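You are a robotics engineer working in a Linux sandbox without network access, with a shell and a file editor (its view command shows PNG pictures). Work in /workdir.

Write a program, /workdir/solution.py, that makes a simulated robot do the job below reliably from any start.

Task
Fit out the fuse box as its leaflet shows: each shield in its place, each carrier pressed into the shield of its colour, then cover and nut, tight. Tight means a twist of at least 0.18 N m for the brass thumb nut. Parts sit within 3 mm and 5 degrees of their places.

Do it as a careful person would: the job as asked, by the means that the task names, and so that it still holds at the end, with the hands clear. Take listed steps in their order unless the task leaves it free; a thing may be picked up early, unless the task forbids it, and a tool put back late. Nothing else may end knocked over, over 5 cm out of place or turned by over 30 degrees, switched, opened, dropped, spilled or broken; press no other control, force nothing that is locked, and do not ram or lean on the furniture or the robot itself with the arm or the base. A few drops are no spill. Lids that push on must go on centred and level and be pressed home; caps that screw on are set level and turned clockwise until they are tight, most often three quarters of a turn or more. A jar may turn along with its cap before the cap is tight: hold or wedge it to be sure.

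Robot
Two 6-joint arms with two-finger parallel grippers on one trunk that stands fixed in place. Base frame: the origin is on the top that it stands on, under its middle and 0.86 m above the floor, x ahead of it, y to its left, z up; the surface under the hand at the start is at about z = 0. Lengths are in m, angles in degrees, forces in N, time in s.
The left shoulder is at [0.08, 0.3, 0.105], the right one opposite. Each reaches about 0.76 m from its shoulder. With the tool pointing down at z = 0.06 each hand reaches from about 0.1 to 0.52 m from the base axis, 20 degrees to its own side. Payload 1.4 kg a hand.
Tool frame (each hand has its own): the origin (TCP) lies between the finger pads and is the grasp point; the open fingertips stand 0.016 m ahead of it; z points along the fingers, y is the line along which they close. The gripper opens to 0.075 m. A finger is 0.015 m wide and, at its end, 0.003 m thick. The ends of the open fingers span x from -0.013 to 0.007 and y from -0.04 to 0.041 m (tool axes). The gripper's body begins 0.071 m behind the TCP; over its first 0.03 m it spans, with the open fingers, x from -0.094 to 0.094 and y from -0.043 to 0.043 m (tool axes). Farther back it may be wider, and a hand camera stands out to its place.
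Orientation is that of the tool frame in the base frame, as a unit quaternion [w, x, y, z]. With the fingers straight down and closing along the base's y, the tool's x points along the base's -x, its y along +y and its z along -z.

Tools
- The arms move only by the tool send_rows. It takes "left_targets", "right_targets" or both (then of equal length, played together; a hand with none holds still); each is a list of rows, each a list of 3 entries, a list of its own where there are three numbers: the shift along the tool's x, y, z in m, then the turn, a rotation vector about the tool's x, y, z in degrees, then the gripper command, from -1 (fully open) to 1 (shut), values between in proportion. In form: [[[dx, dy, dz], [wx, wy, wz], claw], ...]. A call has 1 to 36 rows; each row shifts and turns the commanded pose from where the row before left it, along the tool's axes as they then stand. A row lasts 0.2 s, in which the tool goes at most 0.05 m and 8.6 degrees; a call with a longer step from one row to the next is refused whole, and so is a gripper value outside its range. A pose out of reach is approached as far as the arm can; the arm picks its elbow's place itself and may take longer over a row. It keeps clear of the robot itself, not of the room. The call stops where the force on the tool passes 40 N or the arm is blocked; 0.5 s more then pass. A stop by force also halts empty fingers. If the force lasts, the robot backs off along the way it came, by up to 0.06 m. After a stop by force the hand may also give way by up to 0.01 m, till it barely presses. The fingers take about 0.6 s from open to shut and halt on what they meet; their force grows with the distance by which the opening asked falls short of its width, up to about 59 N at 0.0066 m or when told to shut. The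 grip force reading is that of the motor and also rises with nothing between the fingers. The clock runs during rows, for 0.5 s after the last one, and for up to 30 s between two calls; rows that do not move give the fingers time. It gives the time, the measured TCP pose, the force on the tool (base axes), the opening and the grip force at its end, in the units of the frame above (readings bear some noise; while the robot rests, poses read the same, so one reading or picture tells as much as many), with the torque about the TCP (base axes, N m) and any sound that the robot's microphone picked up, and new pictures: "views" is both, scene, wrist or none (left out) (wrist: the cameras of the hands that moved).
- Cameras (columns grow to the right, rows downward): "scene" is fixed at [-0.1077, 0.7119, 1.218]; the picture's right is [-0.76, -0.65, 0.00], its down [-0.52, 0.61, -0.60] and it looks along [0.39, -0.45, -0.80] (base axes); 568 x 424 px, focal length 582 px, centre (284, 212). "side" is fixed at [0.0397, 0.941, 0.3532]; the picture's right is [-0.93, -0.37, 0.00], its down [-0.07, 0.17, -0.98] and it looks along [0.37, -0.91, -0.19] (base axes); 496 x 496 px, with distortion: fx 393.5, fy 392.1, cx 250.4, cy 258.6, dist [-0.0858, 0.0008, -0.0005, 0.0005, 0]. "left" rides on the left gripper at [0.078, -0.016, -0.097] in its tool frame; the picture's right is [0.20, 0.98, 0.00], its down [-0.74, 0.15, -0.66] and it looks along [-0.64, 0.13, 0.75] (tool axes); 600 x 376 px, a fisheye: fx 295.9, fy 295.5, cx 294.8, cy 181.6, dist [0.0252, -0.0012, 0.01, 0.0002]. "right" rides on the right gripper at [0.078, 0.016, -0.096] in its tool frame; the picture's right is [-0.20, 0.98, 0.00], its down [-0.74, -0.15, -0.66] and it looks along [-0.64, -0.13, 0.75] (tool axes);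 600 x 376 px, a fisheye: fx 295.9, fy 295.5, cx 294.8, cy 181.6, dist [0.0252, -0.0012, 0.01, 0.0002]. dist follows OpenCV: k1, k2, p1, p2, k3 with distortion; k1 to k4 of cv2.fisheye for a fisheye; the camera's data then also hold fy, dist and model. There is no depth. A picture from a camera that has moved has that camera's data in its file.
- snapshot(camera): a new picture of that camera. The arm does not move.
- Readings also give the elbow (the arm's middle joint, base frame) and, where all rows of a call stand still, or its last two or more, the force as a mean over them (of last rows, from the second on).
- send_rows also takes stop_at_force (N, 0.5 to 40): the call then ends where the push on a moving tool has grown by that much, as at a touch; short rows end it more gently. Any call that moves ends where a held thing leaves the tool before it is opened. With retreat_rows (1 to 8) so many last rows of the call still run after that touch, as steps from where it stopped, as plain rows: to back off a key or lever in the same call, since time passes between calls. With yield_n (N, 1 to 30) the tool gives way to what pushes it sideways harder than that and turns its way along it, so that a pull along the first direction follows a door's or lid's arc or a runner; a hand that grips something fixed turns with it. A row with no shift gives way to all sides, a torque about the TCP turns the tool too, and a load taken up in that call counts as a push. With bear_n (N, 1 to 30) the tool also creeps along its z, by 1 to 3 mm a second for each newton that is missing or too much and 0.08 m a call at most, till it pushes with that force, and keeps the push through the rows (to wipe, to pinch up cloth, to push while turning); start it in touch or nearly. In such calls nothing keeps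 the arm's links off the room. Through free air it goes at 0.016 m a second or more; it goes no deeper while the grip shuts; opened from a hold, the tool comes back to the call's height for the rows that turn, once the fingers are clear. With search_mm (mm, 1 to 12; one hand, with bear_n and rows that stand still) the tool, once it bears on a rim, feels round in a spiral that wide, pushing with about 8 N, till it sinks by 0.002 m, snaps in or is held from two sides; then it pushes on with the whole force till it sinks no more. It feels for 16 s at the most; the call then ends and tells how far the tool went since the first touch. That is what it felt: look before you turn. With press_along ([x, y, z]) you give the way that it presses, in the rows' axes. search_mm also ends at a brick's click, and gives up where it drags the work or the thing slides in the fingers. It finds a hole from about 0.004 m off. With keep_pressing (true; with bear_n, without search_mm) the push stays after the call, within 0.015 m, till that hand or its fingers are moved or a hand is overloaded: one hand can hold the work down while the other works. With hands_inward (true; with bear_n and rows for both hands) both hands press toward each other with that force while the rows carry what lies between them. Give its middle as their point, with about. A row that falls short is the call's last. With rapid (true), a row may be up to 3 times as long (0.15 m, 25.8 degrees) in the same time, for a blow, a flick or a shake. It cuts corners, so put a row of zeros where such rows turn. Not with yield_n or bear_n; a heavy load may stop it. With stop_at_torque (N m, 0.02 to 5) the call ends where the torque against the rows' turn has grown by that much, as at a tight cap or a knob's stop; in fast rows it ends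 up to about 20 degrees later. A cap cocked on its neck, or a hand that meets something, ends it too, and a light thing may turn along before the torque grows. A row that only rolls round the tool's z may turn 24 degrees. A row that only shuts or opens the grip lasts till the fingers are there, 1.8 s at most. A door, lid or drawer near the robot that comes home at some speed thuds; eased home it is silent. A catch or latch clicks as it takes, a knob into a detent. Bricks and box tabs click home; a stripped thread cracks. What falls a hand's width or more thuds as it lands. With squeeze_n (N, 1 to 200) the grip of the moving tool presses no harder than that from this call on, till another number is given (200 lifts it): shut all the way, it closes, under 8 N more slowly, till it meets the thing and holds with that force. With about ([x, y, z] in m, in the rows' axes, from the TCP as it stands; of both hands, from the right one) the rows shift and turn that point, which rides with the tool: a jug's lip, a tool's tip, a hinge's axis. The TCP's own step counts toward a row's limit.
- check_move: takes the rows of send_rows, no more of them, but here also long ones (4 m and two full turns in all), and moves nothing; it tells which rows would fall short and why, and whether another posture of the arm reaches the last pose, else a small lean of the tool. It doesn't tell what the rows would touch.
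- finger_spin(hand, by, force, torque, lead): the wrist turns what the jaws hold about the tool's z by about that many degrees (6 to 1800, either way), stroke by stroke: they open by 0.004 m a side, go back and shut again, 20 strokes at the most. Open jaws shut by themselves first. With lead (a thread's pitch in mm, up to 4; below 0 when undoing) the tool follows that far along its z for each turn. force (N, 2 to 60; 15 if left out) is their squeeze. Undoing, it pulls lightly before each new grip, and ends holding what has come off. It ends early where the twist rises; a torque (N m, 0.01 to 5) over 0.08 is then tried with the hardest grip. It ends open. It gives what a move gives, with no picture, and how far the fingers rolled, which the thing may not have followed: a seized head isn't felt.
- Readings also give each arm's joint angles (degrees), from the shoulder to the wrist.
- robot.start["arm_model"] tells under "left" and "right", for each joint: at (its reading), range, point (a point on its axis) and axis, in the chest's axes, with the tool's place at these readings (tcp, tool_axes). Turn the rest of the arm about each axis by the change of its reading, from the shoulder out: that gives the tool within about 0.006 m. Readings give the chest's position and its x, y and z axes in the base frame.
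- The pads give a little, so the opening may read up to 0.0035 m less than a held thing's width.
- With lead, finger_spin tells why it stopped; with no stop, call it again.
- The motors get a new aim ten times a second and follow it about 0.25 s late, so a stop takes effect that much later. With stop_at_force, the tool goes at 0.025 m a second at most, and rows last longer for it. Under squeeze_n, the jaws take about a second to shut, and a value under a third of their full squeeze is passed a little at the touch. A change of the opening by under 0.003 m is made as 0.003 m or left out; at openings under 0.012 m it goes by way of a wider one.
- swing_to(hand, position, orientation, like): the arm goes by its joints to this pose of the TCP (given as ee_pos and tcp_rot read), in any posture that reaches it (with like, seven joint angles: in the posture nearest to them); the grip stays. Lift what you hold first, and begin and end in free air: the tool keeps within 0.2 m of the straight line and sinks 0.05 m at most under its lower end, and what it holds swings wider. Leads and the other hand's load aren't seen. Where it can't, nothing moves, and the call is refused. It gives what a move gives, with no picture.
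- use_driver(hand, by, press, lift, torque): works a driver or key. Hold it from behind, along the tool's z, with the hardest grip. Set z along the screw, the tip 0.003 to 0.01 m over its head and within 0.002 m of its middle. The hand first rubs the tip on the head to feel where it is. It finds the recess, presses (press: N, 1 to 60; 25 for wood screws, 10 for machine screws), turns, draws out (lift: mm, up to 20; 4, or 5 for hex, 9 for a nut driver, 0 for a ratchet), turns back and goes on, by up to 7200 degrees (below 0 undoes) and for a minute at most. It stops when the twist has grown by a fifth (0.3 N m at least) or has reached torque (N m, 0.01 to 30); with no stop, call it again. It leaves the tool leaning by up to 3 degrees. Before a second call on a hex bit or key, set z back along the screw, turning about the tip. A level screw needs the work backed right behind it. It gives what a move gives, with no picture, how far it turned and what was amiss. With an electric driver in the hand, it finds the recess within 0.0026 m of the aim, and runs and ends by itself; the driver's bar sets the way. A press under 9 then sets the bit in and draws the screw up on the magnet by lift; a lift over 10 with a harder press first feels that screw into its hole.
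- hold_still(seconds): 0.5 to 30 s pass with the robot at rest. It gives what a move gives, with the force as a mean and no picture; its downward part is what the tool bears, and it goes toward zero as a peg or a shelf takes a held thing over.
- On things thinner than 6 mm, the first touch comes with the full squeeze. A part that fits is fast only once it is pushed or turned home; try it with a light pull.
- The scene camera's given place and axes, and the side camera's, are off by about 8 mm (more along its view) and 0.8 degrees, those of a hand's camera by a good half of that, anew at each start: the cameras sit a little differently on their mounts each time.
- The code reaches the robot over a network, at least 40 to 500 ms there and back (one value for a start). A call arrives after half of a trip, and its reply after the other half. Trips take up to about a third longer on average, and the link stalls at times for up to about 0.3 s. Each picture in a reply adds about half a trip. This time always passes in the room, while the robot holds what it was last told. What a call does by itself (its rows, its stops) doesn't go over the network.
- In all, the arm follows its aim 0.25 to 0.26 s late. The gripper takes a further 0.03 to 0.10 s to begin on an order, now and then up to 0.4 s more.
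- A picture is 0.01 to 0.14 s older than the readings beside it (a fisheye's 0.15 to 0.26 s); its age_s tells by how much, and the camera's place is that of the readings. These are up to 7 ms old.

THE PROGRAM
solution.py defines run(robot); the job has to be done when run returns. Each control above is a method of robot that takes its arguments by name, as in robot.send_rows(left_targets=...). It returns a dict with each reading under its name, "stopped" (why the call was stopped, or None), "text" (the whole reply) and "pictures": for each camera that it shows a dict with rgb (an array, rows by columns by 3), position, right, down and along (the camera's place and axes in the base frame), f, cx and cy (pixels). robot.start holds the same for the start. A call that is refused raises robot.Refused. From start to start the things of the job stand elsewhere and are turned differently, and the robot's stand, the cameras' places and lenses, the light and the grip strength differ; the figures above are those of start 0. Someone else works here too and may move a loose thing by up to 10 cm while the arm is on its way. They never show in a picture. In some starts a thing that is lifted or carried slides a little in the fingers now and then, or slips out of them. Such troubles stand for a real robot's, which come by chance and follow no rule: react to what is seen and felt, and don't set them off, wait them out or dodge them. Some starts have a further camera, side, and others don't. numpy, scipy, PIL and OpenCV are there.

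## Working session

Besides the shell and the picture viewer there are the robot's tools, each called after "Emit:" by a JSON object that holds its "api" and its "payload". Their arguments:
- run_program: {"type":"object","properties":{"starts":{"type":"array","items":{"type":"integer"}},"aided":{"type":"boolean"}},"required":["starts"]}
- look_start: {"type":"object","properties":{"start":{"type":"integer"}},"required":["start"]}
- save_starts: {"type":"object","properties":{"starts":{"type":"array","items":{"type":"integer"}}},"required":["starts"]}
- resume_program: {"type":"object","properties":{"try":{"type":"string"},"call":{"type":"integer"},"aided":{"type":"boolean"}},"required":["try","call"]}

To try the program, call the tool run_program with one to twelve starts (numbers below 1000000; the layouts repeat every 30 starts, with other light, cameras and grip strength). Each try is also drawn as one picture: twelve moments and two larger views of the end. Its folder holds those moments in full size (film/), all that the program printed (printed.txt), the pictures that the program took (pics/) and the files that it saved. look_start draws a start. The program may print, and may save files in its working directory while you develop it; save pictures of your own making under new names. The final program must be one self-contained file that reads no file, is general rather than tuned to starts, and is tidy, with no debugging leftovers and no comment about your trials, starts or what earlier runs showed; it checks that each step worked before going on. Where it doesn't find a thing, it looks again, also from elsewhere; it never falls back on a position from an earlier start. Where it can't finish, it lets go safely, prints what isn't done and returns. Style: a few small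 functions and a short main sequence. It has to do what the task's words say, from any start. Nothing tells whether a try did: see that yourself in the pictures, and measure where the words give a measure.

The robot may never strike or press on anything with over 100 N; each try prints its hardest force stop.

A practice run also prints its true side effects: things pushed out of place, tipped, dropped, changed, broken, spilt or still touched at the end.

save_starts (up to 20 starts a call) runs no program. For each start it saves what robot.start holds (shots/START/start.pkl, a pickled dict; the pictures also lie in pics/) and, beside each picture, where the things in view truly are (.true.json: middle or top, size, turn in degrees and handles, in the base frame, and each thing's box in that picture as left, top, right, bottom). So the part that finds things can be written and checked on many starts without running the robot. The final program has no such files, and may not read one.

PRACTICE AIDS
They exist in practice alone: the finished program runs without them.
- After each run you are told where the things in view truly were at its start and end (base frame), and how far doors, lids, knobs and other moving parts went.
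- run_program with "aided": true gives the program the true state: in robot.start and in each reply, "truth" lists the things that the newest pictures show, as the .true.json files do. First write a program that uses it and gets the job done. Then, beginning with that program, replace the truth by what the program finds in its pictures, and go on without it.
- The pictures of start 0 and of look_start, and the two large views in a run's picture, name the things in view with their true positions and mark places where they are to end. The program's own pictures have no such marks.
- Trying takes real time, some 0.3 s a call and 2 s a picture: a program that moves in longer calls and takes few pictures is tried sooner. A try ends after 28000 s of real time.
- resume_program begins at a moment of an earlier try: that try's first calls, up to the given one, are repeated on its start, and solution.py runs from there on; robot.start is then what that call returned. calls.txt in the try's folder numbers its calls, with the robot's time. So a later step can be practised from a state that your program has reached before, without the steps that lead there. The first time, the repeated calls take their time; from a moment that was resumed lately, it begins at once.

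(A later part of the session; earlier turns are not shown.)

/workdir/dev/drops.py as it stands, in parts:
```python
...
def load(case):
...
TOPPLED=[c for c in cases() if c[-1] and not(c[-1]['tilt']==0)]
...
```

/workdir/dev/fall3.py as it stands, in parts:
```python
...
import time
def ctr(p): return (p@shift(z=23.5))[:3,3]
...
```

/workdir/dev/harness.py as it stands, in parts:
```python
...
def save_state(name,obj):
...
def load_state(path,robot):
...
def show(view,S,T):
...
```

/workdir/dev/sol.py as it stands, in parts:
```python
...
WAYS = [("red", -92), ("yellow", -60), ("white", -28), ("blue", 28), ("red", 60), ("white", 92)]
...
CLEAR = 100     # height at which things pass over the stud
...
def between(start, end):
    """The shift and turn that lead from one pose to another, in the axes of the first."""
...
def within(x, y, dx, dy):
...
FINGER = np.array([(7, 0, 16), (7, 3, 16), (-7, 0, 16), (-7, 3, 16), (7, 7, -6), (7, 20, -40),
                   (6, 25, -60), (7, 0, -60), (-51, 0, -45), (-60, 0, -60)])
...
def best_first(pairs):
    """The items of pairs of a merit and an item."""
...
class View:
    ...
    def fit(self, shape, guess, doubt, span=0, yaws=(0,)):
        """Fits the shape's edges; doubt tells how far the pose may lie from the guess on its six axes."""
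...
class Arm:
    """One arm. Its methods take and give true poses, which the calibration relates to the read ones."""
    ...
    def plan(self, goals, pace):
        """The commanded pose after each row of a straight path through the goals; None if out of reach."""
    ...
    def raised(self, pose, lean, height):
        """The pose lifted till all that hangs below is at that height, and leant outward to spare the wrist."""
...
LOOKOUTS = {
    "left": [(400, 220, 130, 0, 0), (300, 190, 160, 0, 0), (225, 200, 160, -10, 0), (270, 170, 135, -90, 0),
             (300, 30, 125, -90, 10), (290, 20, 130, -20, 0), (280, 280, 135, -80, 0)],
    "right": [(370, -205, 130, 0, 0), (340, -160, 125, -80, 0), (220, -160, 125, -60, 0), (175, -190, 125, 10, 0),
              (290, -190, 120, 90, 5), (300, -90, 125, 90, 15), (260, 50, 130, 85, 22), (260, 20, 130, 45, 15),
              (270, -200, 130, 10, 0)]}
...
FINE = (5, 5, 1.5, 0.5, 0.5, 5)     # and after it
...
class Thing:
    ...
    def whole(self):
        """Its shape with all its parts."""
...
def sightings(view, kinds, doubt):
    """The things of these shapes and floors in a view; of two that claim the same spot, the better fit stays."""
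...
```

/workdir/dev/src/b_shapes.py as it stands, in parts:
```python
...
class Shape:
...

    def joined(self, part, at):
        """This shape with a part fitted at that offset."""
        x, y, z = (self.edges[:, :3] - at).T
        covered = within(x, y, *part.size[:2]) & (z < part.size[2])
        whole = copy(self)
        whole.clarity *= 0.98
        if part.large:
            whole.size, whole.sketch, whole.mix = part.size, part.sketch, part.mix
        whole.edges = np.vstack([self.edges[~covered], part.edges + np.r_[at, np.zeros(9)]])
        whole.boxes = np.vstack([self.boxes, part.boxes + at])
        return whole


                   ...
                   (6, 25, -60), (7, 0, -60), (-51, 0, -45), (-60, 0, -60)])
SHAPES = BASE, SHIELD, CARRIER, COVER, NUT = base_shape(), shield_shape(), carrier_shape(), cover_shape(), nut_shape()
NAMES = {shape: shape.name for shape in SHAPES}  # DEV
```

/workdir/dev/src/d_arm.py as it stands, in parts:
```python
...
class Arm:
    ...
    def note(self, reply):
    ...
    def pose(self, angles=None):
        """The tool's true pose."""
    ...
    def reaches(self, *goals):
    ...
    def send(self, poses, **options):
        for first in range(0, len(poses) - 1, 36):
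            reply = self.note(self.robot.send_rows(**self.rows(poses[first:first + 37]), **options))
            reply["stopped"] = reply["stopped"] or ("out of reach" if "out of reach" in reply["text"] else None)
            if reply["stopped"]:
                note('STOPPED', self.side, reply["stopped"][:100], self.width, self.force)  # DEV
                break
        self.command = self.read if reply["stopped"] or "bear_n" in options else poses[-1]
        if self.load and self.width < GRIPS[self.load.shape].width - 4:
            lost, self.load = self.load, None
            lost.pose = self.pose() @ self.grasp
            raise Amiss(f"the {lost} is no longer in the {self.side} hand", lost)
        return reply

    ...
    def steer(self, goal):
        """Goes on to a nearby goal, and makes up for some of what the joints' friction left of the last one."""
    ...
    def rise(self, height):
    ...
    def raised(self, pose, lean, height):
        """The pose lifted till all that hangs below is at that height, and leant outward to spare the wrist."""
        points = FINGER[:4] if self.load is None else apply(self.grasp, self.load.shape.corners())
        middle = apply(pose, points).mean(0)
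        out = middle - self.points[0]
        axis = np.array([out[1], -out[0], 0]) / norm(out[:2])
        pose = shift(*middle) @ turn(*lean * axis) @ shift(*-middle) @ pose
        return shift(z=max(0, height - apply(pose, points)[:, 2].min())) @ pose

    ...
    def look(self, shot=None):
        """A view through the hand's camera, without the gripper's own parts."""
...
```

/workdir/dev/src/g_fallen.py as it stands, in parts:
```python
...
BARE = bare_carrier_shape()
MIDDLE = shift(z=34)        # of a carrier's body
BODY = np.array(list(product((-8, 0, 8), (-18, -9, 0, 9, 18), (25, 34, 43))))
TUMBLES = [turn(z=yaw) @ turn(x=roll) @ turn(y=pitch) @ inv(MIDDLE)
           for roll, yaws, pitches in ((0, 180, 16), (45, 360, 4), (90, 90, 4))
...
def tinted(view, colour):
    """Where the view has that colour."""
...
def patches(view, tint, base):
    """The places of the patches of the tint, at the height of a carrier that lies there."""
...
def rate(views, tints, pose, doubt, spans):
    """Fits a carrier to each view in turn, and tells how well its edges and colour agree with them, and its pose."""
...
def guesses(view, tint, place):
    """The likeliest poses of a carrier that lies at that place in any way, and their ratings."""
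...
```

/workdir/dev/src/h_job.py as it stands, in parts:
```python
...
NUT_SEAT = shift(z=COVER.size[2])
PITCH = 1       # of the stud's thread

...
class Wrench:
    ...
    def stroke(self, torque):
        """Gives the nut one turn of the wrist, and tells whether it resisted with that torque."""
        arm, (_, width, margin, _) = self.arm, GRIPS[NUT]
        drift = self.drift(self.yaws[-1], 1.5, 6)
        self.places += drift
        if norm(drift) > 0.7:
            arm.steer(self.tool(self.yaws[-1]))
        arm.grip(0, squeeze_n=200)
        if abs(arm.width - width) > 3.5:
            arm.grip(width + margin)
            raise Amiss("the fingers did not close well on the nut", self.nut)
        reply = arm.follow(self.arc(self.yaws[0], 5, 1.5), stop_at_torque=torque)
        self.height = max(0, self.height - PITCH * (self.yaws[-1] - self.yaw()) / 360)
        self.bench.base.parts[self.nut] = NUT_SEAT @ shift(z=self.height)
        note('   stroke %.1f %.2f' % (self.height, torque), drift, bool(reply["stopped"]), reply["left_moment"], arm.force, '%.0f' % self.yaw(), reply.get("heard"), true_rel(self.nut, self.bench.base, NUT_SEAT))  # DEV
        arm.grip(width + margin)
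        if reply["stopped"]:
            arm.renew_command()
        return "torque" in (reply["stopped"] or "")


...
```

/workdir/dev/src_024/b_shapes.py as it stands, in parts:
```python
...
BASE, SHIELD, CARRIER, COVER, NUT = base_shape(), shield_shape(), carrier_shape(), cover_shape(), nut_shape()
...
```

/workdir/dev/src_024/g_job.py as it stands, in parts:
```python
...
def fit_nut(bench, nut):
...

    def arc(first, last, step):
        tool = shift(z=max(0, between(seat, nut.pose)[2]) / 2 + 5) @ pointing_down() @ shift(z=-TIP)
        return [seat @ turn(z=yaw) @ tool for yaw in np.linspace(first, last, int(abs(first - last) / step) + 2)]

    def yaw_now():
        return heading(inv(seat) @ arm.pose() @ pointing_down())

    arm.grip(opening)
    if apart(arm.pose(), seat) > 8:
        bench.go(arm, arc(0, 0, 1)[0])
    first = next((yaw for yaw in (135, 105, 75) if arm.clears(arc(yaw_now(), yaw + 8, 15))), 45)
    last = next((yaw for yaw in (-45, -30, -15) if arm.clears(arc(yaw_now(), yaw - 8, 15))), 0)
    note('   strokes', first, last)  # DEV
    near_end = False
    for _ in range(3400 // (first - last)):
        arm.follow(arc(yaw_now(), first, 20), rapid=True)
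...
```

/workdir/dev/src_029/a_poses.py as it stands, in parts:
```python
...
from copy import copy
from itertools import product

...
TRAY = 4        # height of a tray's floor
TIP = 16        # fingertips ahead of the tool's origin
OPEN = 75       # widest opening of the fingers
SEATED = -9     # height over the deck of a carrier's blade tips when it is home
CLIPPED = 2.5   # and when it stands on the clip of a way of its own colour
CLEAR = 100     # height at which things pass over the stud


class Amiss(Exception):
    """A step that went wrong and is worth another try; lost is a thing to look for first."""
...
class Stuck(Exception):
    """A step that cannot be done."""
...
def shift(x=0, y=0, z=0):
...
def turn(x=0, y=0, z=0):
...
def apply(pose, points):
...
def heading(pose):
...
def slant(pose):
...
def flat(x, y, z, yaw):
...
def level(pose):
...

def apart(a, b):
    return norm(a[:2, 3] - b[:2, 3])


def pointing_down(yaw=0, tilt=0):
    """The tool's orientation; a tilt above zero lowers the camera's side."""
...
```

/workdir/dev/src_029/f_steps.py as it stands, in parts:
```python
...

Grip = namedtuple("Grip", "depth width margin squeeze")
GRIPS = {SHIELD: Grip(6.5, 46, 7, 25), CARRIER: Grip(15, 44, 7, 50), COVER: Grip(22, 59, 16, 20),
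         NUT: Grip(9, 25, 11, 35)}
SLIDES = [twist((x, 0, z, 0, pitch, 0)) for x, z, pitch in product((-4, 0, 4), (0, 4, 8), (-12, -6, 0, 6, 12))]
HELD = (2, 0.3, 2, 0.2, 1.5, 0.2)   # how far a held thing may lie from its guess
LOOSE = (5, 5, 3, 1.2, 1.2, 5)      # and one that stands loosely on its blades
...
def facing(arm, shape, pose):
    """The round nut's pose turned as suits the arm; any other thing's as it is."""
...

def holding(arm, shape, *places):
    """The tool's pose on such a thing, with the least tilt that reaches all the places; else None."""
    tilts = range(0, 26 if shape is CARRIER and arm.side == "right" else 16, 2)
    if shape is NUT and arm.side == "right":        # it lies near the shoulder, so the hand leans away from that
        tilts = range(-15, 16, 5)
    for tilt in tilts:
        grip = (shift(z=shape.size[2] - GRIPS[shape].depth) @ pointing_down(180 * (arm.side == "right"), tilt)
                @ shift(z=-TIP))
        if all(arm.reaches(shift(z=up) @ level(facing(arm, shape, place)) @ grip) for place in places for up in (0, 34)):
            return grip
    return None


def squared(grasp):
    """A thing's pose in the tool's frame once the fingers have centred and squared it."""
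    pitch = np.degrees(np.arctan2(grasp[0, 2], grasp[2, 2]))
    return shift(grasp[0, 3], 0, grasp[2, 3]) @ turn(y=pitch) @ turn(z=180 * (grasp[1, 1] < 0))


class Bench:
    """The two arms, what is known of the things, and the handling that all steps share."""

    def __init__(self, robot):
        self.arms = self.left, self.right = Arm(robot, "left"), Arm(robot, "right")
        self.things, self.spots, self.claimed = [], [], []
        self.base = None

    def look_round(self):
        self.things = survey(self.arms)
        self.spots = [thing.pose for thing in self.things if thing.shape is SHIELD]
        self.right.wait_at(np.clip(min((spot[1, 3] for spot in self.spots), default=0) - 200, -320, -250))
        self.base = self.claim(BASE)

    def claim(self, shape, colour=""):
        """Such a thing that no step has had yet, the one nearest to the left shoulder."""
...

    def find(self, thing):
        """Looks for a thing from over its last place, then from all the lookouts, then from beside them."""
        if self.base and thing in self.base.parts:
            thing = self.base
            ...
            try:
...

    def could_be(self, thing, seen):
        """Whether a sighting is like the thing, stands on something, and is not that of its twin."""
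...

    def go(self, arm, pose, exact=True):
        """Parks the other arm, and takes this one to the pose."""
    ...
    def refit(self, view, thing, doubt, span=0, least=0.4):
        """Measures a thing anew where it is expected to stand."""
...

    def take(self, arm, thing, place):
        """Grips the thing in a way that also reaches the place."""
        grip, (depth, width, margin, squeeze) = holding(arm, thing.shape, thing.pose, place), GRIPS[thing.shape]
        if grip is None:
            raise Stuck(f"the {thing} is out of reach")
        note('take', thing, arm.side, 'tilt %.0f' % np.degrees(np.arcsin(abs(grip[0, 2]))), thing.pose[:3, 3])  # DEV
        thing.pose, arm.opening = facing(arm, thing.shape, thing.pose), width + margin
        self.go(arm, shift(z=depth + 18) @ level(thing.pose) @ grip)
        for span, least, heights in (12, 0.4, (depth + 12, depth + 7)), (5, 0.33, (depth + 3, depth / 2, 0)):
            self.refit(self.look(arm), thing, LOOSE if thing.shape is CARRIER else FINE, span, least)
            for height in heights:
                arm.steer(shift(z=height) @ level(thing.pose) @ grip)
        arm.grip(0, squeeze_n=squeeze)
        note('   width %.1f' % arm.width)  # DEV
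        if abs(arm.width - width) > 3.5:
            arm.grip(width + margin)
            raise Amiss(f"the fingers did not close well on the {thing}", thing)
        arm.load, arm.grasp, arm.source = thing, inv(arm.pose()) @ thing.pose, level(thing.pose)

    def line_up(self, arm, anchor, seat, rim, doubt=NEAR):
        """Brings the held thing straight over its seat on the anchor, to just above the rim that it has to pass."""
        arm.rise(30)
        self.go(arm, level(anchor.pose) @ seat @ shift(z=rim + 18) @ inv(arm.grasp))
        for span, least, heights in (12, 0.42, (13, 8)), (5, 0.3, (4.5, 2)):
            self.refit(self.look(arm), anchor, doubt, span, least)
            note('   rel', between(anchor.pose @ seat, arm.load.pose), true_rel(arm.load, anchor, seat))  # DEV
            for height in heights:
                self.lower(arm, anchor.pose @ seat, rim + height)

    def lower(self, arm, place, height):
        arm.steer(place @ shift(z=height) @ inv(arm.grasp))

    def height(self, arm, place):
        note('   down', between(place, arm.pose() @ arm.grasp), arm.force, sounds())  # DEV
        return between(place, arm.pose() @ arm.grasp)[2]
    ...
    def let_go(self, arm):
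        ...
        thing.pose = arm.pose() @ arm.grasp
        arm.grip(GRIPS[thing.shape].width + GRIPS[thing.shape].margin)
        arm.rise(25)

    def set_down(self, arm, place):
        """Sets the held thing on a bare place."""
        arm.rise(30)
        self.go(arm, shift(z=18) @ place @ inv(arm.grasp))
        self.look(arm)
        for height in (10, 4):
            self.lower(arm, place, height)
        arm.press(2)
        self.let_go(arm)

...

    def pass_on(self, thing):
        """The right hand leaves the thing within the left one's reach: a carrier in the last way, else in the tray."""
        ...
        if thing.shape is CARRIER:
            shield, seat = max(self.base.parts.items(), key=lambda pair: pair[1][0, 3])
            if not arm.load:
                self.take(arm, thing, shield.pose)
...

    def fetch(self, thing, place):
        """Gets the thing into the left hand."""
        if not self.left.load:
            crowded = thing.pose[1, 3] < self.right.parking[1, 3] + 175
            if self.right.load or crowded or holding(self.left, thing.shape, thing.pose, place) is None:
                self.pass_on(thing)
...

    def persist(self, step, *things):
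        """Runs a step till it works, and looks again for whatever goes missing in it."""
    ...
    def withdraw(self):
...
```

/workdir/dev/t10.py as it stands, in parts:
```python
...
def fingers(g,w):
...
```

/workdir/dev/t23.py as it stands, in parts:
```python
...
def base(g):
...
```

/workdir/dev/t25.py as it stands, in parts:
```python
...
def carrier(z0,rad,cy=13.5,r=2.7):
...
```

```bash
cd /workdir/dev; python3 - <<'E'
def sub(f,a,b):
    s=open(f).read();assert s.count(a)==1,(f,a,s.count(a));open(f,'w').write(s.replace(a,b))
f='src/a_poses.py'
sub(f,'''def apart(a, b):''','''def stance(pose):
    """A thing's pose made level, unless it has fallen over."""
    return level(pose) if slant(pose) < FALLEN else pose


def apart(a, b):''')
sub(f,'''CLEAR = 100     # height at which things pass over the stud
''','''CLEAR = 100     # height at which things pass over the stud
FALLEN = 10     # slant from which on a thing counts as fallen over
''')
f='src/b_shapes.py'
sub(f,'''    def joined(self''','''    def girth(self, grasp):
        """Its width between the fingers."""
        return 2 * np.round(abs(grasp[1, :2])) @ self.size[:2]

    def joined(self''')
sub(f,'''SHAPES = BASE''','''PALM = np.array([*product((-94, -45, 7), (-43, 0, 43), (-71, -101)), *product((62, 94), (-35, 0, 35), (-81, -113))])
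SHAPES = BASE''')
f='src/d_arm.py'
sub(f,'self.width < GRIPS[self.load.shape].width - 4:','self.width < self.load.shape.girth(self.grasp) - 4:')
sub(f,'''        return shift(z=max(0, height - apply(pose, points)[:, 2].min())) @ pose''','''        return shift(z=max(0, height - apply(pose, np.vstack([points, PALM]))[:, 2].min())) @ pose''')
f='src/f_steps.py'
sub(f,'''Grip = namedtuple("Grip", "depth width margin squeeze")
GRIPS = {SHIELD: Grip(6.5, 46, 7, 25), CARRIER: Grip(15, 44, 7, 50), COVER: Grip(22, 59, 16, 20),
         NUT: Grip(9, 25, 11, 35)}
''','''Grip = namedtuple("Grip", "depth margin squeeze")
GRIPS = {SHIELD: Grip(6.5, 7, 25), CARRIER: Grip(15, 7, 50), COVER: Grip(22, 16, 20), NUT: Grip(9, 10.5, 35)}
''')
s=open(f).read()
a=s.index('def holding');b=s.index('class Bench')
s=s[:a]+'''def holding(arm, shape, *places):
    """The tool's pose on such a thing, with the least tilt that reaches all the places; else None."""
    tilts, spare = range(0, 16, 2), 0
    if arm.side == "right" and shape is CARRIER:    # the last way takes the wrist near to its limit
        tilts, spare = range(0, 28, 2), 4
    if arm.side == "right" and shape is NUT:        # it lies near the shoulder, so the hand leans away from that
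        tilts = range(-15, 16, 5)
    for tilt in tilts:
        grips = [shift(z=shape.size[2] - GRIPS[shape].depth) @ pointing_down(180 * (arm.side == "right"), tried)
                 @ shift(z=-TIP) for tried in (tilt, tilt - spare)]
        if all(arm.reaches(shift(z=up) @ level(facing(arm, shape, place)) @ grip)
               for place, up, grip in product(places, (0, 34), grips)):
            return grips[0]
    return None


def squared(grasp):
    """A thing's pose in the tool's frame once the fingers have centred and squared it."""
    askew = np.cross(grasp[:3, :3] @ np.round(grasp[1, :3]), (0, 1, 0))
    return shift(grasp[0, 3], 0, grasp[2, 3]) @ turn(*np.degrees(askew)) @ shift(*-grasp[:3, 3]) @ grasp


'''+s[b:]
a=s.index('    def take(self');b=s.index('    def line_up')
s=s[:a]+'''    def take(self, arm, thing, place):
        """Grips the thing in a way that also reaches the place."""
        grip = holding(arm, thing.shape, thing.pose, place)
        if grip is None:
            raise Stuck(f"the {thing} is out of reach")
        thing.pose = facing(arm, thing.shape, thing.pose)
        self.seize(arm, thing, grip)

    def seize(self, arm, thing, grip):
        """Comes down round the thing, and shuts the fingers with the tool at the grip's pose on it."""
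        (depth, margin, squeeze), width = GRIPS[thing.shape], thing.shape.girth(inv(grip))

        def over(height):
            tool = stance(thing.pose) @ grip
            return shift(*height * ((0, 0, 1) - tool[2, 1] * tool[:3, 1])) @ tool

        note('take', thing, arm.side, 'tilt %.0f' % slant(over(0) @ pointing_down()), thing.pose[:3, 3])  # DEV
        arm.opening = width + margin
        self.go(arm, over(depth + 18))
        for span, least, heights in (12, 0.4, (depth + 12, depth + 7)), (5, 0.33, (depth + 3, depth / 2, 0)):
            self.refit(self.look(arm), thing, LOOSE if thing.shape is CARRIER else FINE, span, least)
            for height in heights:
                arm.steer(over(height))
                if (arm.pose() - arm.goal)[2, 3] > 9:
                    arm.rise(25)
                    raise Amiss(f"something is in the way to the {thing}", thing)
        arm.grip(0, squeeze_n=squeeze)
        note('   width %.1f' % arm.width)  # DEV
        if abs(arm.width + 0.6 - width) > 3.5:
            arm.grip(width + margin)
            raise Amiss(f"the fingers did not close well on the {thing}", thing)
        arm.load, arm.grasp, arm.source = thing, inv(arm.pose()) @ thing.pose, stance(thing.pose)

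'''+s[b:]
open(f,'w').write(s)
sub(f,'''        arm.rise(30)
        self.go(arm, level(anchor.pose) @ seat @ shift(z=rim + 18) @ inv(arm.grasp))
''','''        above, thing = level(anchor.pose) @ seat @ shift(z=rim + 18) @ inv(arm.grasp), arm.load
        if not arm.reaches(above):
            self.set_down(arm, arm.source)
            raise Amiss(f"the {thing} has slid in the fingers", thing)
        arm.rise(30)
        self.go(arm, above)
''')
sub(f,'''        arm.steer(place @ shift(z=height) @ inv(arm.grasp))''','''        arm.steer(place @ shift(z=height) @ inv(arm.grasp))''')
sub(f,'''        arm.grip(GRIPS[thing.shape].width + GRIPS[thing.shape].margin)''','''        arm.grip(thing.shape.girth(arm.grasp) + GRIPS[thing.shape].margin)''')
sub(f,'''        self.go(arm, shift(z=18) @ place @ inv(arm.grasp))
        self.look(arm)
        for height in (10, 4):
            self.lower(arm, place, height)
''','''        self.go(arm, shift(z=28) @ place @ inv(arm.grasp))
        self.look(arm)
        for height in (22, 16, 10, 4):
            arm.steer(shift(z=height) @ place @ inv(arm.grasp))
''')
E
grep -n "GRIPS" src/*.py; grep -h "gap" ../runs/029*/notes.txt ../runs/027*/notes.txt | sed -E 's/.*gap \[ *//; s/\]//' | awk '{z=-$3; b=int(z); if(z>3)c[b]++} END{for(k in c)print k,c[k]}' | sort -n | tr '\n' ';'; grep -h "width" ../runs/029*/notes.txt | awk '{print $3}' | sort -n | uniq -c | tr '\n' ';'
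```

```text
src/f_steps.py:4:GRIPS = {SHIELD: Grip(6.5, 7, 25), CARRIER: Grip(15, 7, 50), COVER: Grip(22, 16, 20), NUT: Grip(9, 10.5, 35)}
src/f_steps.py:25:        grips = [shift(z=shape.size[2] - GRIPS[shape].depth) @ pointing_down(180 * (arm.side == "right"), tried)
src/f_steps.py:149:        (depth, margin, squeeze), width = GRIPS[thing.shape], thing.shape.girth(inv(grip))
src/f_steps.py:215:        arm.grip(thing.shape.girth(arm.grasp) + GRIPS[thing.shape].margin)
src/h_job.py:40:    above = shift(z=GRIPS[CARRIER].depth) @ level(shield.pose) @ holding(arm, CARRIER, shield.pose)
src/h_job.py:111:        self.arm.grip(GRIPS[NUT].width + GRIPS[NUT].margin)
src/h_job.py:143:        arm, (_, width, margin, _) = self.arm, GRIPS[NUT]
3 17;4 3;5 2;6 3;7 3;8 2;      1 23.8;      2 23.9;      1 24.0;     10 24.1;      2 24.2;      1 24.6;     11 42.8;      2 42.9;     35 43.0;     26 43.1;     48 43.2;      1 43.3;      1 43.4;      1 43.6;     10 45.4;     33 45.5;     27 45.6;      7 45.7;      2 45.8;      2 58.7;      3 58.8;      2 59.0;      2 59.1;
```

```bash
cd /workdir/dev; python3 - <<'E'
import re,glob,collections
c=collections.Counter()
for f in glob.glob('/workdir/runs/02[579]*/notes.txt'):
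    intake=False
    for l in open(f):
        if ' take ' in l: intake=True
        if 'width' in l or 'AMISS' in l: intake=False
        if intake and 'gap' in l:
            z=-float(l.split('[')[2].split(']')[0].split()[2]);c[int(z)]+=1
print(sorted(c.items()))
def sub(f,a,b):
    s=open(f).read();assert s.count(a)==1,(f,a,s.count(a));open(f,'w').write(s.replace(a,b))
f='src/h_job.py'
sub(f,'self.arm.grip(GRIPS[NUT].width + GRIPS[NUT].margin)','self.arm.grip(NUT_WIDTH + GRIPS[NUT].margin)')
sub(f,'''        arm, (_, width, margin, _) = self.arm, GRIPS[NUT]
''','''        arm, opening = self.arm, NUT_WIDTH + GRIPS[NUT].margin
''')
s=open(f).read();s=s.replace('arm.grip(width + margin)','arm.grip(opening)').replace('abs(arm.width - width)','abs(arm.width - NUT_WIDTH)').replace('PITCH = 1 ','NUT_WIDTH = 25\nPITCH = 1 ');open(f,'w').write(s)
f='src/f_steps.py'
s=open(f).read()
a=s.index('    def find(self');b=s.index('    def could_be')
s=s[:a]+'''    def outlooks(self, near):
        """Yields a view from over that pose, then from each lookout, nearest first, then from beside each."""
        lookouts = sorted(((arm, lookout) for arm in self.arms for lookout in LOOKOUTS[arm.side]),
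                          key=lambda pair: apart(shift(*pair[1][:2]), near))
        arm = self.nearer(near)
        poses = [(arm, flat(*near[:2, 3], 135, -50 if arm is self.left else 10) @ pointing_down())]
        poses += [(arm, shift(x + 30 * k, y, z + 15 * k) @ pointing_down(yaw - 20 * k, tilt))
                  for k in (0, 1) for arm, (x, y, z, yaw, tilt) in lookouts]
        return self.views(poses)

    def nearer(self, pose):
        return self.left if pose[1, 3] > -50 else self.right

    def views(self, poses):
        """Yields a view from each of the arms' poses that there is a way to."""
        for arm, pose in poses:
            arm.opening = arm.opening if arm.load else OPEN
            with suppress(Stuck):
                self.go(arm, pose, exact=False)
                yield self.look(arm)

    def find(self, thing):
        """Looks for a thing that is not where it was."""
        if self.base and thing in self.base.parts:
            thing = self.base
        if thing.shape is CARRIER:
            return find_carrier(self, thing)
        shapes = (SHIELD, CARRIER) if thing.shape is SHIELD else [thing.whole()]
        kinds = [(shape, floor) for shape in shapes for floor in shape.floors]
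        for view in self.outlooks(thing.pose):
            found = [seen.fit.pose for seen in sightings(view, kinds, FINE) if self.could_be(thing, seen)]
            note('find', thing, [p[:3, 3] for p in found])  # DEV
            if found:
                thing.pose = level(min(found, key=lambda pose: apart(pose, thing.pose)))
                for part, seat in thing.parts.items():
                    part.pose = thing.pose @ seat
                return
        raise Stuck(f"the {thing} is nowhere to be seen")

'''+s[b:]
open(f,'w').write(s)
sub(f,'''        self.things, self.spots, self.claimed = [], [], []
        self.base = None
''','''        self.things, self.spots, self.claimed = [], [], []
        self.base = self.room = None
''')
sub(f,'''        self.base = self.claim(BASE)
''','''        self.base = self.claim(BASE)
        self.room = room_boxes(self.things)
''')
sub(f,'''            shield, seat = max(self.base.parts.items(), key=lambda pair: pair[1][0, 3])
''','''            shield, seat = self.last_way()
''')
sub(f,'''    def pass_on(self''','''    def last_way(self):
        """The last way's shield and its seat."""
        return max(self.base.parts.items(), key=lambda pair: pair[1][0, 3])

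    def pass_on(self''')
sub(f,'''        """Gets the thing into the left hand."""
''','''        """Gets the thing into the left hand."""
        if thing.shape is CARRIER and slant(thing.pose) > FALLEN and not (self.left.load or self.right.load):
            pick_up(self, thing, place)
''')
E
cat >> src/g_fallen.py <<'E'

def gap(boxes, points):
    """How far the points stay out of the boxes; below zero, how deep they are in."""
    return np.maximum(boxes[:, 0] - points[:, None], points[:, None] - boxes[:, 1]).max(2).min()


def leeway(bench, carrier, points):
    """How far the points stay from the table and from all things but the carrier."""
    return min(points[:, 2].min(), *(gap(other.shape.boxes, apply(inv(other.pose), points))
                                     for other in bench.things if other is not carrier))


def inspect(bench, carrier, guess):
    """Looks at a guessed carrier from three sides, and tells the best rating of a pose there, and that pose."""
    arm, middle = bench.nearer(guess), guess @ MIDDLE
    poses = [flat(*middle[:2, 3], 122, yaw) @ shift(x=-35) @ pointing_down() for yaw in (0, -70, 70, -35, 35, -105)]
    for pose in poses:
        pose[:2, 3] = np.clip(pose[:2, 3], (150, bench.right.parking[1, 3] + 20), (400, 310))
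    poses = [(arm, pose) for pose in poses if (pose @ arm.mount)[1, 3] > bench.right.parking[1, 3]]
    views = list(islice(bench.views(poses), 3))
    tints, found = [tinted(view, carrier.colour) for view in views], [(0, guess)]
    for k, (view, tint) in enumerate(zip(views, tints), 1):
        for place in patches(view, tint, bench.base):
            if apart(shift(*place), middle) < 45:
                found += [rate(views[k:] + views[:k], tints[k:] + tints[:k], pose, 3, (21, 6, 0))
                          for _, pose in guesses(view, tint, place)[:10]]
    found = [(rating - 0.15 * (carrier.colour == "white" and within(*apply(inv(bench.base.pose) @ pose, MIDDLE[:3, 3])[:2] + (0, 52), 122, 16)), pose)
             for rating, pose in found if leeway(bench, carrier, apply(pose, BODY)) > -3 or not rating]
    rating, pose = max(found, key=lambda pair: pair[0])
    note('inspect', carrier, guess[:3, 3], '-> %.2f' % rating, (pose @ shift(z=23.5))[:3, 3], 'slant %.0f' % slant(pose), true_of(carrier, pose))  # DEV
    for view in views: show(view, BARE, view.fit(BARE, pose, [3] * 6, 6).pose)  # DEV
    return rating, pose


def find_carrier(bench, carrier):
    """Finds a carrier however it lies. The longer the search lasts, the poorer a match will do."""
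    known = [other.pose @ MIDDLE for other in bench.things if other is not carrier and str(other) == str(carrier)]
    best = 0, None
    for count, view in enumerate(bench.outlooks(carrier.pose)):
        tint = tinted(view, carrier.colour)
        found = [guesses(view, tint, place)[0] for place in patches(view, tint, bench.base)]
        note('find', carrier, ['%.2f %s' % (r, (p @ MIDDLE)[:3, 3]) for r, p in found if r > 0.3])  # DEV
        for guess in best_first((rating - apart(pose, carrier.pose) / 500, pose) for rating, pose in found if rating > 0.35):
            if all(apart(guess @ MIDDLE, place) > 20 for place in known):
                known.append(guess @ MIDDLE)
                best = max(best, inspect(bench, carrier, guess), key=lambda pair: pair[0])
            if best[0] > 0.42:
                break
        if best[0] > max(0.3, 0.42 - 0.02 * count):
            carrier.pose = best[1]
            return
    raise Stuck(f"the {carrier} is nowhere to be seen")


def room_boxes(things):
    """What the palm keeps out of: the trays, the racks, and whatever stands beyond them."""
    (x, y), (rack_x, rack_y) = (np.mean([thing.pose[:2, 3] for thing in things if thing.shape is shape], 0)
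                                for shape in (SHIELD, CARRIER))
    return np.array([[(0, -500, -50), (700, 500, 14)], [(rack_x - 170, rack_y - 70, 0), (rack_x + 130, rack_y + 70, 28)],
                     [(x + 175, -500, 0), (700, 500, 100)], [(0, -700, 0), (700, y - 300, 200)]])


def merit(bench, carrier, tool, width):
    """How good a pose of the open hand is: clear of everything, and but little tilted."""
    fingers = np.linspace(FINGER[[0, 1, 2, 3]], FINGER[[7, 6, 8, 8]], 6).reshape(-1, 3) + (0, width / 2, 0)
    fingers, palm = apply(tool, np.vstack([fingers, fingers * (1, -1, 1)])), apply(tool, PALM)
    return (min(3, leeway(bench, carrier, fingers), leeway(bench, carrier, palm) - 6, gap(bench.room, palm) - 6)
            - slant(tool @ pointing_down()) / 100)


def best_move(bench, carrier, pose, places):
    """The merit, arm, grip and place of the best way from the pose to one of the places, each with its bonus."""
    moves = []
    for side, pitch in product(range(0, 360, 90), range(0, 360, 6)):
        grip = MIDDLE @ turn(z=side) @ turn(y=pitch) @ shift(z=2 - TIP)
        width = CARRIER.girth(inv(grip)) + GRIPS[CARRIER].margin
        for arm in bench.arms:
            if slant(pose @ grip @ pointing_down()) < 60 and arm.reaches(pose @ grip, shift(z=35) @ pose @ grip):
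                first = merit(bench, carrier, pose @ grip, width)
                moves += [(first + merit(bench, carrier, place @ grip, width) + bonus, arm, grip, place)
                          for bonus, hands, place in places if arm in hands and first > -12
                          and slant(place @ grip @ pointing_down()) < hands[arm]]
    moves.sort(key=lambda move: -move[0])
    return next((move for move in moves for _, arm, grip, place in [move]
                 if arm.reaches(place @ grip, shift(z=40) @ place @ grip)), (-100, None, None, None))


def pick_up(bench, carrier, seat):
    """Gets a fallen carrier into a hand that can stand it up: the left in its seat, or the right in the last way.

    If no grip does, it is first laid in the empty tray as suits the right hand, or tipped over toward that."""
    either, flips = dict.fromkeys(bench.arms, 45), [shift(z=SEATED + 2) @ turn(z=yaw) for yaw in (0, 180)]
    ways = [(4, hands, level(way) @ flip) for flip in flips
            for hands, way in (({bench.left: 20}, seat), ({bench.right: 66}, bench.last_way()[0].pose))]
    x, y = np.mean([spot[:2, 3] for spot in bench.spots], 0)
    places = []
    for dx, yaw in product((-30, 30), (-60, -45, -30, 135, 150, 165)):
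        for bonus, tipped in (2, turn()), (0, turn(y=40)), (0, turn(z=50)), (0, turn(z=-50)):
            lying = flat(x + dx, y, 0, yaw) @ turn(y=90) @ tipped @ inv(MIDDLE)
            lying = shift(z=TRAY - apply(lying, CARRIER.boxes[0].T[np.arange(3), CORNERS])[:, 2].min()) @ lying
            onward = best_move(bench, carrier, lying, ways)[0] - 10 if bonus else onward
            places += [(bonus + onward, either, lying @ turn(z=flip)) for flip in (0, 180)]
    for _ in range(4):
        score, arm, grip, place = best_move(bench, carrier, carrier.pose, ways + places)
        if arm is None:
            break
        note('move', carrier, '%.1f' % score, arm.side, 'tilts %.0f %.0f' % (slant(carrier.pose @ grip @ pointing_down()), slant(place @ grip @ pointing_down())), 'to', place[:3, 3], 'slant %.0f' % slant(place))  # DEV
        if slant(place) < FALLEN and heading(inv(seat) @ place) ** 2 > 90 ** 2:
            carrier.pose, grip = carrier.pose @ turn(z=180), turn(z=180) @ grip
        bench.seize(arm, carrier, grip)
        if slant(place) < FALLEN:
            return
        bench.set_down(arm, place)
        find_carrier(bench, carrier)
    raise Stuck(f"the {carrier} has fallen where no hand can stand it up")


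E
sed -i 's/^from itertools import product/from itertools import islice, product/' src/a_poses.py
sed -i 's/^TUMBLES = /CORNERS = list(product((0, 1), repeat=3))\nTUMBLES = /' src/g_fallen.py
cat >> harness.py <<'E'
def true_of(thing,pose):
    for n,k,r in REC.log[::-1][:8]:
        c=[(norm(1000*np.array(t['centre'][:2])-pose[:2,3]),np.round(1000*np.array(t['centre'])),t['tilt']) for t in r.get('truth',[]) if t['name'].endswith(thing.shape.name) and t['name'].startswith(thing.colour)]
        if c: return 'TRUE %s tilt %s'%min(c,key=lambda v:v[0])[1:]
    return ''
E
./build.sh; cat > t55.py <<'E'
from fall3 import *
R={**pickle.load(open('fall3_0.pkl','rb')),**pickle.load(open('fall3_1.pkl','rb'))}
class Done(Exception): pass
for c in TOPPLED[int(sys.argv[1])::2]:
    b,thing,search,near=load(c);thing.pose=R[c[0],c[1]][0][1]
    b.room=room_boxes(load_state(c[0]+'/survey').things)
    b.things=[t for t in b.things if t is thing or t.pose[2,3]<80]
    seat=[s for s in b.base.parts if s.shape is SHIELD and s.colour==thing.colour][0].pose
    log=[]
    def seize(arm,car,grip): 
        log.append((arm,grip,car.pose));t=car.pose@grip
        print('   ',arm.side,'side' if CARRIER.girth(inv(grip))<30 else 'ends','tilt %.0f yaw %.0f merit %.1f'%(slant(t@pointing_down()),heading(t@pointing_down()),merit(b,car,t,CARRIER.girth(inv(grip))+7)),end='')
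    def set_down(arm,place):
        t=place@log[-1][1];print(' -> lay %s slant %.0f tilt %.0f merit %.1f'%(place[:2,3],slant(place),slant(t@pointing_down()),merit(b,thing,t,CARRIER.girth(inv(log[-1][1]))+7)),end='')
        thing.pose=place
        if abs(place[2,0])<0.99:
            z=place[:3,2];thing.pose=flat(*(place@MIDDLE)[:2,3],16,np.degrees(np.arctan2(z[1],z[0])))@turn(y=90)@inv(MIDDLE)
    b.seize,b.set_down=seize,set_down;sol.find_carrier=lambda *a:None
    print(c[0][-3:],c[1],c[2][:3],c[-1]['tilt'],(thing.pose@MIDDLE)[:3,3],end='');t0=time.time()
    try:
        pick_up(b,thing,seat);arm,grip,_=log[-1];t=(seat if arm.side=='left' else b.last_way()[0].pose)@shift(z=-7)@grip
        print(' -> way tilt %.0f merit %.1f'%(slant(t@pointing_down()),merit(b,thing,t,51)),'%.0fs'%(time.time()-t0),flush=True)
    except Stuck as e: print(' STUCK',flush=True)
E
export OMP_NUM_THREADS=1 OPENBLAS_NUM_THREADS=1;(python3 t55.py 0 > f0.log & python3 t55.py 1 > f1.log; wait); sort f0.log f1.log
```

```text
[(-3, 7), (-2, 63), (-1, 250), (0, 2784), (1, 461), (2, 39), (3, 4)]
204 3 red 90 [299.8 163.6  58. ]    left ends tilt 3 yaw 91 merit 3.0 -> lay [272.4  -2.2] slant 90 tilt 0 merit 3.0    right ends tilt 30 yaw -60 merit 2.7 -> way tilt 60 merit 2.4 5s
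204 5 whi 74 [ 349.1 -202.8   34.7]    right ends tilt 33 yaw 85 merit 2.7 -> way tilt 42 merit 2.6 5s
205 3 red 90 [337.8 111.1  10.7]    left ends tilt 6 yaw -161 merit 2.9 -> lay [271.3 -43.9] slant 90 tilt 6 merit 2.9    right ends tilt 30 yaw 150 merit 2.7 -> way tilt 60 merit 2.4 5s
205 4 blu 180 [350.2  76.7  10.9]    left ends tilt 18 yaw -85 merit 2.8 -> lay [223.5  -8.5] slant 130 tilt 32 merit 2.7    right ends tilt 30 yaw -45 merit 2.7 -> way tilt 60 merit 2.4 6s
206 3 red 7 [262.8 129.1  74.7]    left ends tilt 7 yaw -89 merit 2.9 -> way tilt 1 merit 3.0 5s
206 4 blu 90 [ 124.7 -121.5   17.9]    right ends tilt 35 yaw -30 merit 2.6 -> way tilt 60 merit 2.4 5s
207 1 yel 36 [279.8 117.4  64.3]    left ends tilt 37 yaw -85 merit 2.6 -> way tilt 1 merit 3.0 5s
207 3 red 137 [292.7  54.7  16.3]    left ends tilt 2 yaw -90 merit 3.0 -> lay [276.1 -46.1] slant 130 tilt 8 merit 2.9    right ends tilt 30 yaw 150 merit 2.7 -> way tilt 60 merit 2.4 6s
207 4 blu 95 [ 261.2 -121.6   12.9]    right ends tilt 6 yaw 90 merit 2.9 -> lay [236.5  -3.6] slant 90 tilt 0 merit 3.0    right ends tilt 30 yaw -60 merit 2.7 -> way tilt 60 merit 2.4 5s
208 1 whi 90 [213.9 175.1  59.5]    left ends tilt 1 yaw 85 merit 3.0 -> lay [230.1  -0.6] slant 90 tilt 0 merit 3.0    right ends tilt 30 yaw -60 merit 2.7 -> way tilt 60 merit 2.4 5s
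208 2 yel 36 [ 384.7 -199.8   31.2]    right ends tilt 13 yaw -90 merit 2.9 -> way tilt 24 merit 2.8 5s
208 4 red 90 [232.1 109.2  59.5]    left ends tilt 1 yaw -72 merit 3.0 -> lay [217.7 -13.1] slant 90 tilt 0 merit 3.0    right ends tilt 30 yaw -30 merit 2.7 -> way tilt 60 merit 2.4 5s
208 5 blu 180 [181.3 -59.2  18.6]    left ends tilt 41 yaw -16 merit 2.6 -> lay [269.7 -43.1] slant 130 tilt 8 merit 2.9    right ends tilt 30 yaw 150 merit 2.7 -> way tilt 60 merit -3.5 6s
208 6 whi 90 [ 356.  -209.    21.7]    right side tilt 4 yaw -9 merit -4.4 -> way tilt 60 merit 2.4 5s
209 3 red 131 [ 379.1 -157.3   27.7]    right ends tilt 10 yaw 93 merit 2.9 -> lay [213.9  34.1] slant 90 tilt 30 merit 2.7    right ends tilt 30 yaw -30 merit 2.7 -> way tilt 60 merit 2.4 5s
210 1 whi 90 [244.8 141.2  59.7]    left ends tilt 1 yaw -89 merit 3.0 -> lay [278.5 -51.9] slant 90 tilt 0 merit 3.0    right ends tilt 30 yaw 150 merit 2.7 -> way tilt 60 merit 2.4 5s
210 3 red 90 [276.9  12.1  15.5]    right ends tilt 37 yaw -53 merit 2.6 -> way tilt 54 merit 2.5 5s
210 4 red 95 [ 457.7 -209.2   11.1]    right ends tilt 24 yaw 32 merit 0.7 -> lay [219.6 -17.9] slant 90 tilt 30 merit 2.7    right ends tilt 30 yaw -30 merit 2.7 -> way tilt 60 merit 2.4 5s
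210 5 blu 100 [277.4 -89.7  21.6]    left ends tilt 15 yaw 49 merit 2.8 -> lay [232.1  -5.5] slant 90 tilt 0 merit 3.0    right ends tilt 30 yaw -60 merit 2.7 -> way tilt 60 merit 2.4 5s
210 6 whi 180 [ 346.1 -302.8   11.5]    right ends tilt 37 yaw -83 merit -6.0 -> lay [290.6 -16.5] slant 130 tilt 14 merit 2.9    right ends tilt 30 yaw -45 merit 2.7 -> way tilt 60 merit 2.4 5s
211 2 yel 95 [ 433.7 -111.7   10.2]    right ends tilt 1 yaw -88 merit -9.9 -> lay [214.  -11.2] slant 90 tilt 6 merit 2.9    right ends tilt 30 yaw -45 merit 2.7 -> way tilt 60 merit 2.4 5s
211 4 red 90 [256.5 -19.6  14.8]    right ends tilt 1 yaw 73 merit 3.0 -> lay [214.  -11.2] slant 90 tilt 0 merit 3.0    right ends tilt 30 yaw -45 merit 2.7 -> way tilt 60 merit 2.4 5s
211 6 whi 36 [ 315.3 -210.4   31.7]    right ends tilt 13 yaw -88 merit -2.6 -> way tilt 24 merit 2.8 5s
212 1 whi 36 [ 214.2 -218.4   31.9]    right ends tilt 6 yaw -88 merit 2.9 -> way tilt 30 merit 2.7 5s
212 3 red 90 [296.5 133.   59.3]    left ends tilt 1 yaw -84 merit 3.0 -> lay [277.8 -59.2] slant 90 tilt 0 merit 3.0    right ends tilt 30 yaw 135 merit 2.7 -> way tilt 60 merit 2.4 5s
212 4 red 88 [303.6  52.2  30.5]    left side tilt 29 yaw -4 merit -2.3 -> lay [283.2 -52.2] slant 90 tilt 43 merit 2.6    right ends tilt 30 yaw 150 merit 2.7 -> way tilt 60 merit 2.4 5s
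212 5 blu 90 [ 269.8 -205.3   23.4]    right side tilt 2 yaw 110 merit 3.0 -> lay [236.7  -5.7] slant 90 tilt 40 merit 2.6    right ends tilt 30 yaw -60 merit 2.7 -> way tilt 60 merit 2.4 5s
212 6 whi 144 [ 368.3 -209.4   28.6]    right ends tilt 41 yaw 92 merit 2.6 -> lay [229.7 -11.1] slant 90 tilt 18 merit 2.8    right ends tilt 30 yaw -45 merit 2.7 -> way tilt 60 merit 2.4 6s
213 2 yel 90 [449.  -16.2  10.6]    right ends tilt 1 yaw -80 merit -11.3 -> lay [222.   54.4] slant 90 tilt 0 merit 3.0    right ends tilt 30 yaw -60 merit 2.7 -> way tilt 60 merit 2.4 5s
213 5 blu 43 [227.9 -85.4  29.6]    left ends tilt 43 yaw -86 merit 2.6 -> way tilt 1 merit 3.0 5s
213 6 whi 1 [233.5 153.2  74.2]    left ends tilt 1 yaw -89 merit 3.0 -> way tilt 1 merit 3.0 5s
```

```bash
cd /workdir/dev; python3 - <<'E'
def sub(f,a,b):
    s=open(f).read();assert s.count(a)==1,(f,a,s.count(a));open(f,'w').write(s.replace(a,b))
f='src/g_fallen.py'
sub(f,'- slant(tool @ pointing_down()) / 100)','- (slant(tool @ pointing_down()) / 70) ** 2)')
sub(f,'''    found = [(rating - 0.15 * (carrier.colour == "white" and within(*apply(inv(bench.base.pose) @ pose, MIDDLE[:3, 3])[:2] + (0, 52), 122, 16)), pose)
             for rating, pose in found if leeway(bench, carrier, apply(pose, BODY)) > -3 or not rating]
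    rating, pose = max(found, key=lambda pair: pair[0])
''','''    found = [pair for pair in found if leeway(bench, carrier, apply(pair[1], BODY)) > -3]
    rating, pose = max(found, key=lambda pair: pair[0], default=(0, guess))
    along, across = between(bench.base.pose, pose @ MIDDLE)[:2]
    if carrier.colour == "white" and within(along, across + 52, 122, 16):       # the label's print fits almost any pose
        rating -= 0.15
''')
sub(f,'for view in views], [(0, guess)]','for view in views], []')
sub('src/f_steps.py','[2, 3] > 9:','[2, 3] > 6:')
E
./build.sh; cat > t56.py <<'E'
from fall3 import *
for c in TOPPLED[int(sys.argv[1]):][:2]:
    b,thing,search,near=load(c);T=1000*np.array(c[-1]['centre']);thing.pose=shift(*c[3])
    b.things=[t for t in b.things if t is thing or t.pose[2,3]<80]
    b.outlooks=lambda p:iter(search);b.views=lambda poses:(print([(np.round(p[:2,3]),round(heading(p@pointing_down()))) for a,p in poses]),iter(near))[1]
    t=time.time();b.find(thing);print(ctr(thing.pose),T,slant(thing.pose),time.time()-t)
E
python3 t56.py 0; cat > x_slip.py <<'E'

_travel = Arm.travel
PLAN = {}
def _slipping(arm, goal, height=CLEAR, exact=True):
    thing = arm.load
    if not (thing and PLAN.get(thing) == arm.side):
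        return _travel(arm, goal, height, exact)
    del PLAN[thing]
    for lean in range(0, 45, 4):
        poses = arm.plan([arm.raised(p, lean, CLEAR) for p in (arm.pose(), goal)], 35)
        if poses: break
    k = int(np.clip(RNG.choice([2, 3, 4, RNG.integers(2, len(poses)), RNG.integers(2, len(poses))]), 1, len(poses) - 2))
    rows = arm.rows(poses[:k + 3])
    for row in rows[arm.side + '_targets'][k:]: row[2] = -0.7
    arm.note(arm.robot.send_rows(**rows))
    arm.command = poses[:k + 3][-1]
    note('DROP', thing, arm.side)
    arm.grip(0)
Arm.travel = _slipping


def run(robot):
    global RNG
    RNG = np.random.default_rng(int(_os.getcwd().split('start')[-1]))
    bench = Bench(robot)
    bench.look_round()
    save_state('survey', bench)
    shields = {}
    for way in WHICH:
        colour, x = WAYS[way - 1]
        shields[way] = bench.claim(SHIELD, colour)
        bench.persist(fit_shield, shields[way], x)
    save_state('shields', bench)
    for way in (3, 2, 1, 5, 4, 6):
        if way not in WHICH: continue
        try:
            thing = bench.claim(CARRIER, WAYS[way - 1][0])
            PLAN[thing] = RNG.choice(['left', 'right']) if way < 6 else 'right'
            bench.persist(fit_carrier, thing, shields[way])
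            note('RESULT ok', way)
            save_state('way%d' % way, bench)
        except (Amiss, Stuck, robot.Refused) as trouble:
            note('RESULT failed', way, trouble)
            break
    bench.withdraw()
WHICH = (1, 2, 3, 4, 5, 6)
E
./build.sh x_slip.py
```

```text
[(array([266., 166.]), 0), (array([289., 198.]), -70), (array([289., 133.]), 70), (array([272., 186.]), -35), (array([272., 145.]), 35), (array([310., 199.]), -105)]
[301.  154.6  57.4] [311. 150.  60.] 90.89008565208586 17.55514907836914
[(array([ 316., -207.]), 0), (array([ 339., -174.]), -70), (array([ 323., -187.]), -35), (array([ 360., -173.]), -105)]
Traceback (most recent call last):
  File "/workdir/dev/t56.py", line 6, in <module>
    t=time.time();b.find(thing);print(ctr(thing.pose),T,slant(thing.pose),time.time()-t)
                  ~~~~~~^^^^^^^
  File "/workdir/dev/sol.py", line 856, in find
    return find_carrier(self, thing)
  File "/workdir/dev/sol.py", line 1167, in find_carrier
    raise Stuck(f"the {carrier} is nowhere to be seen")
sol.Stuck: the white carrier is nowhere to be seen
```

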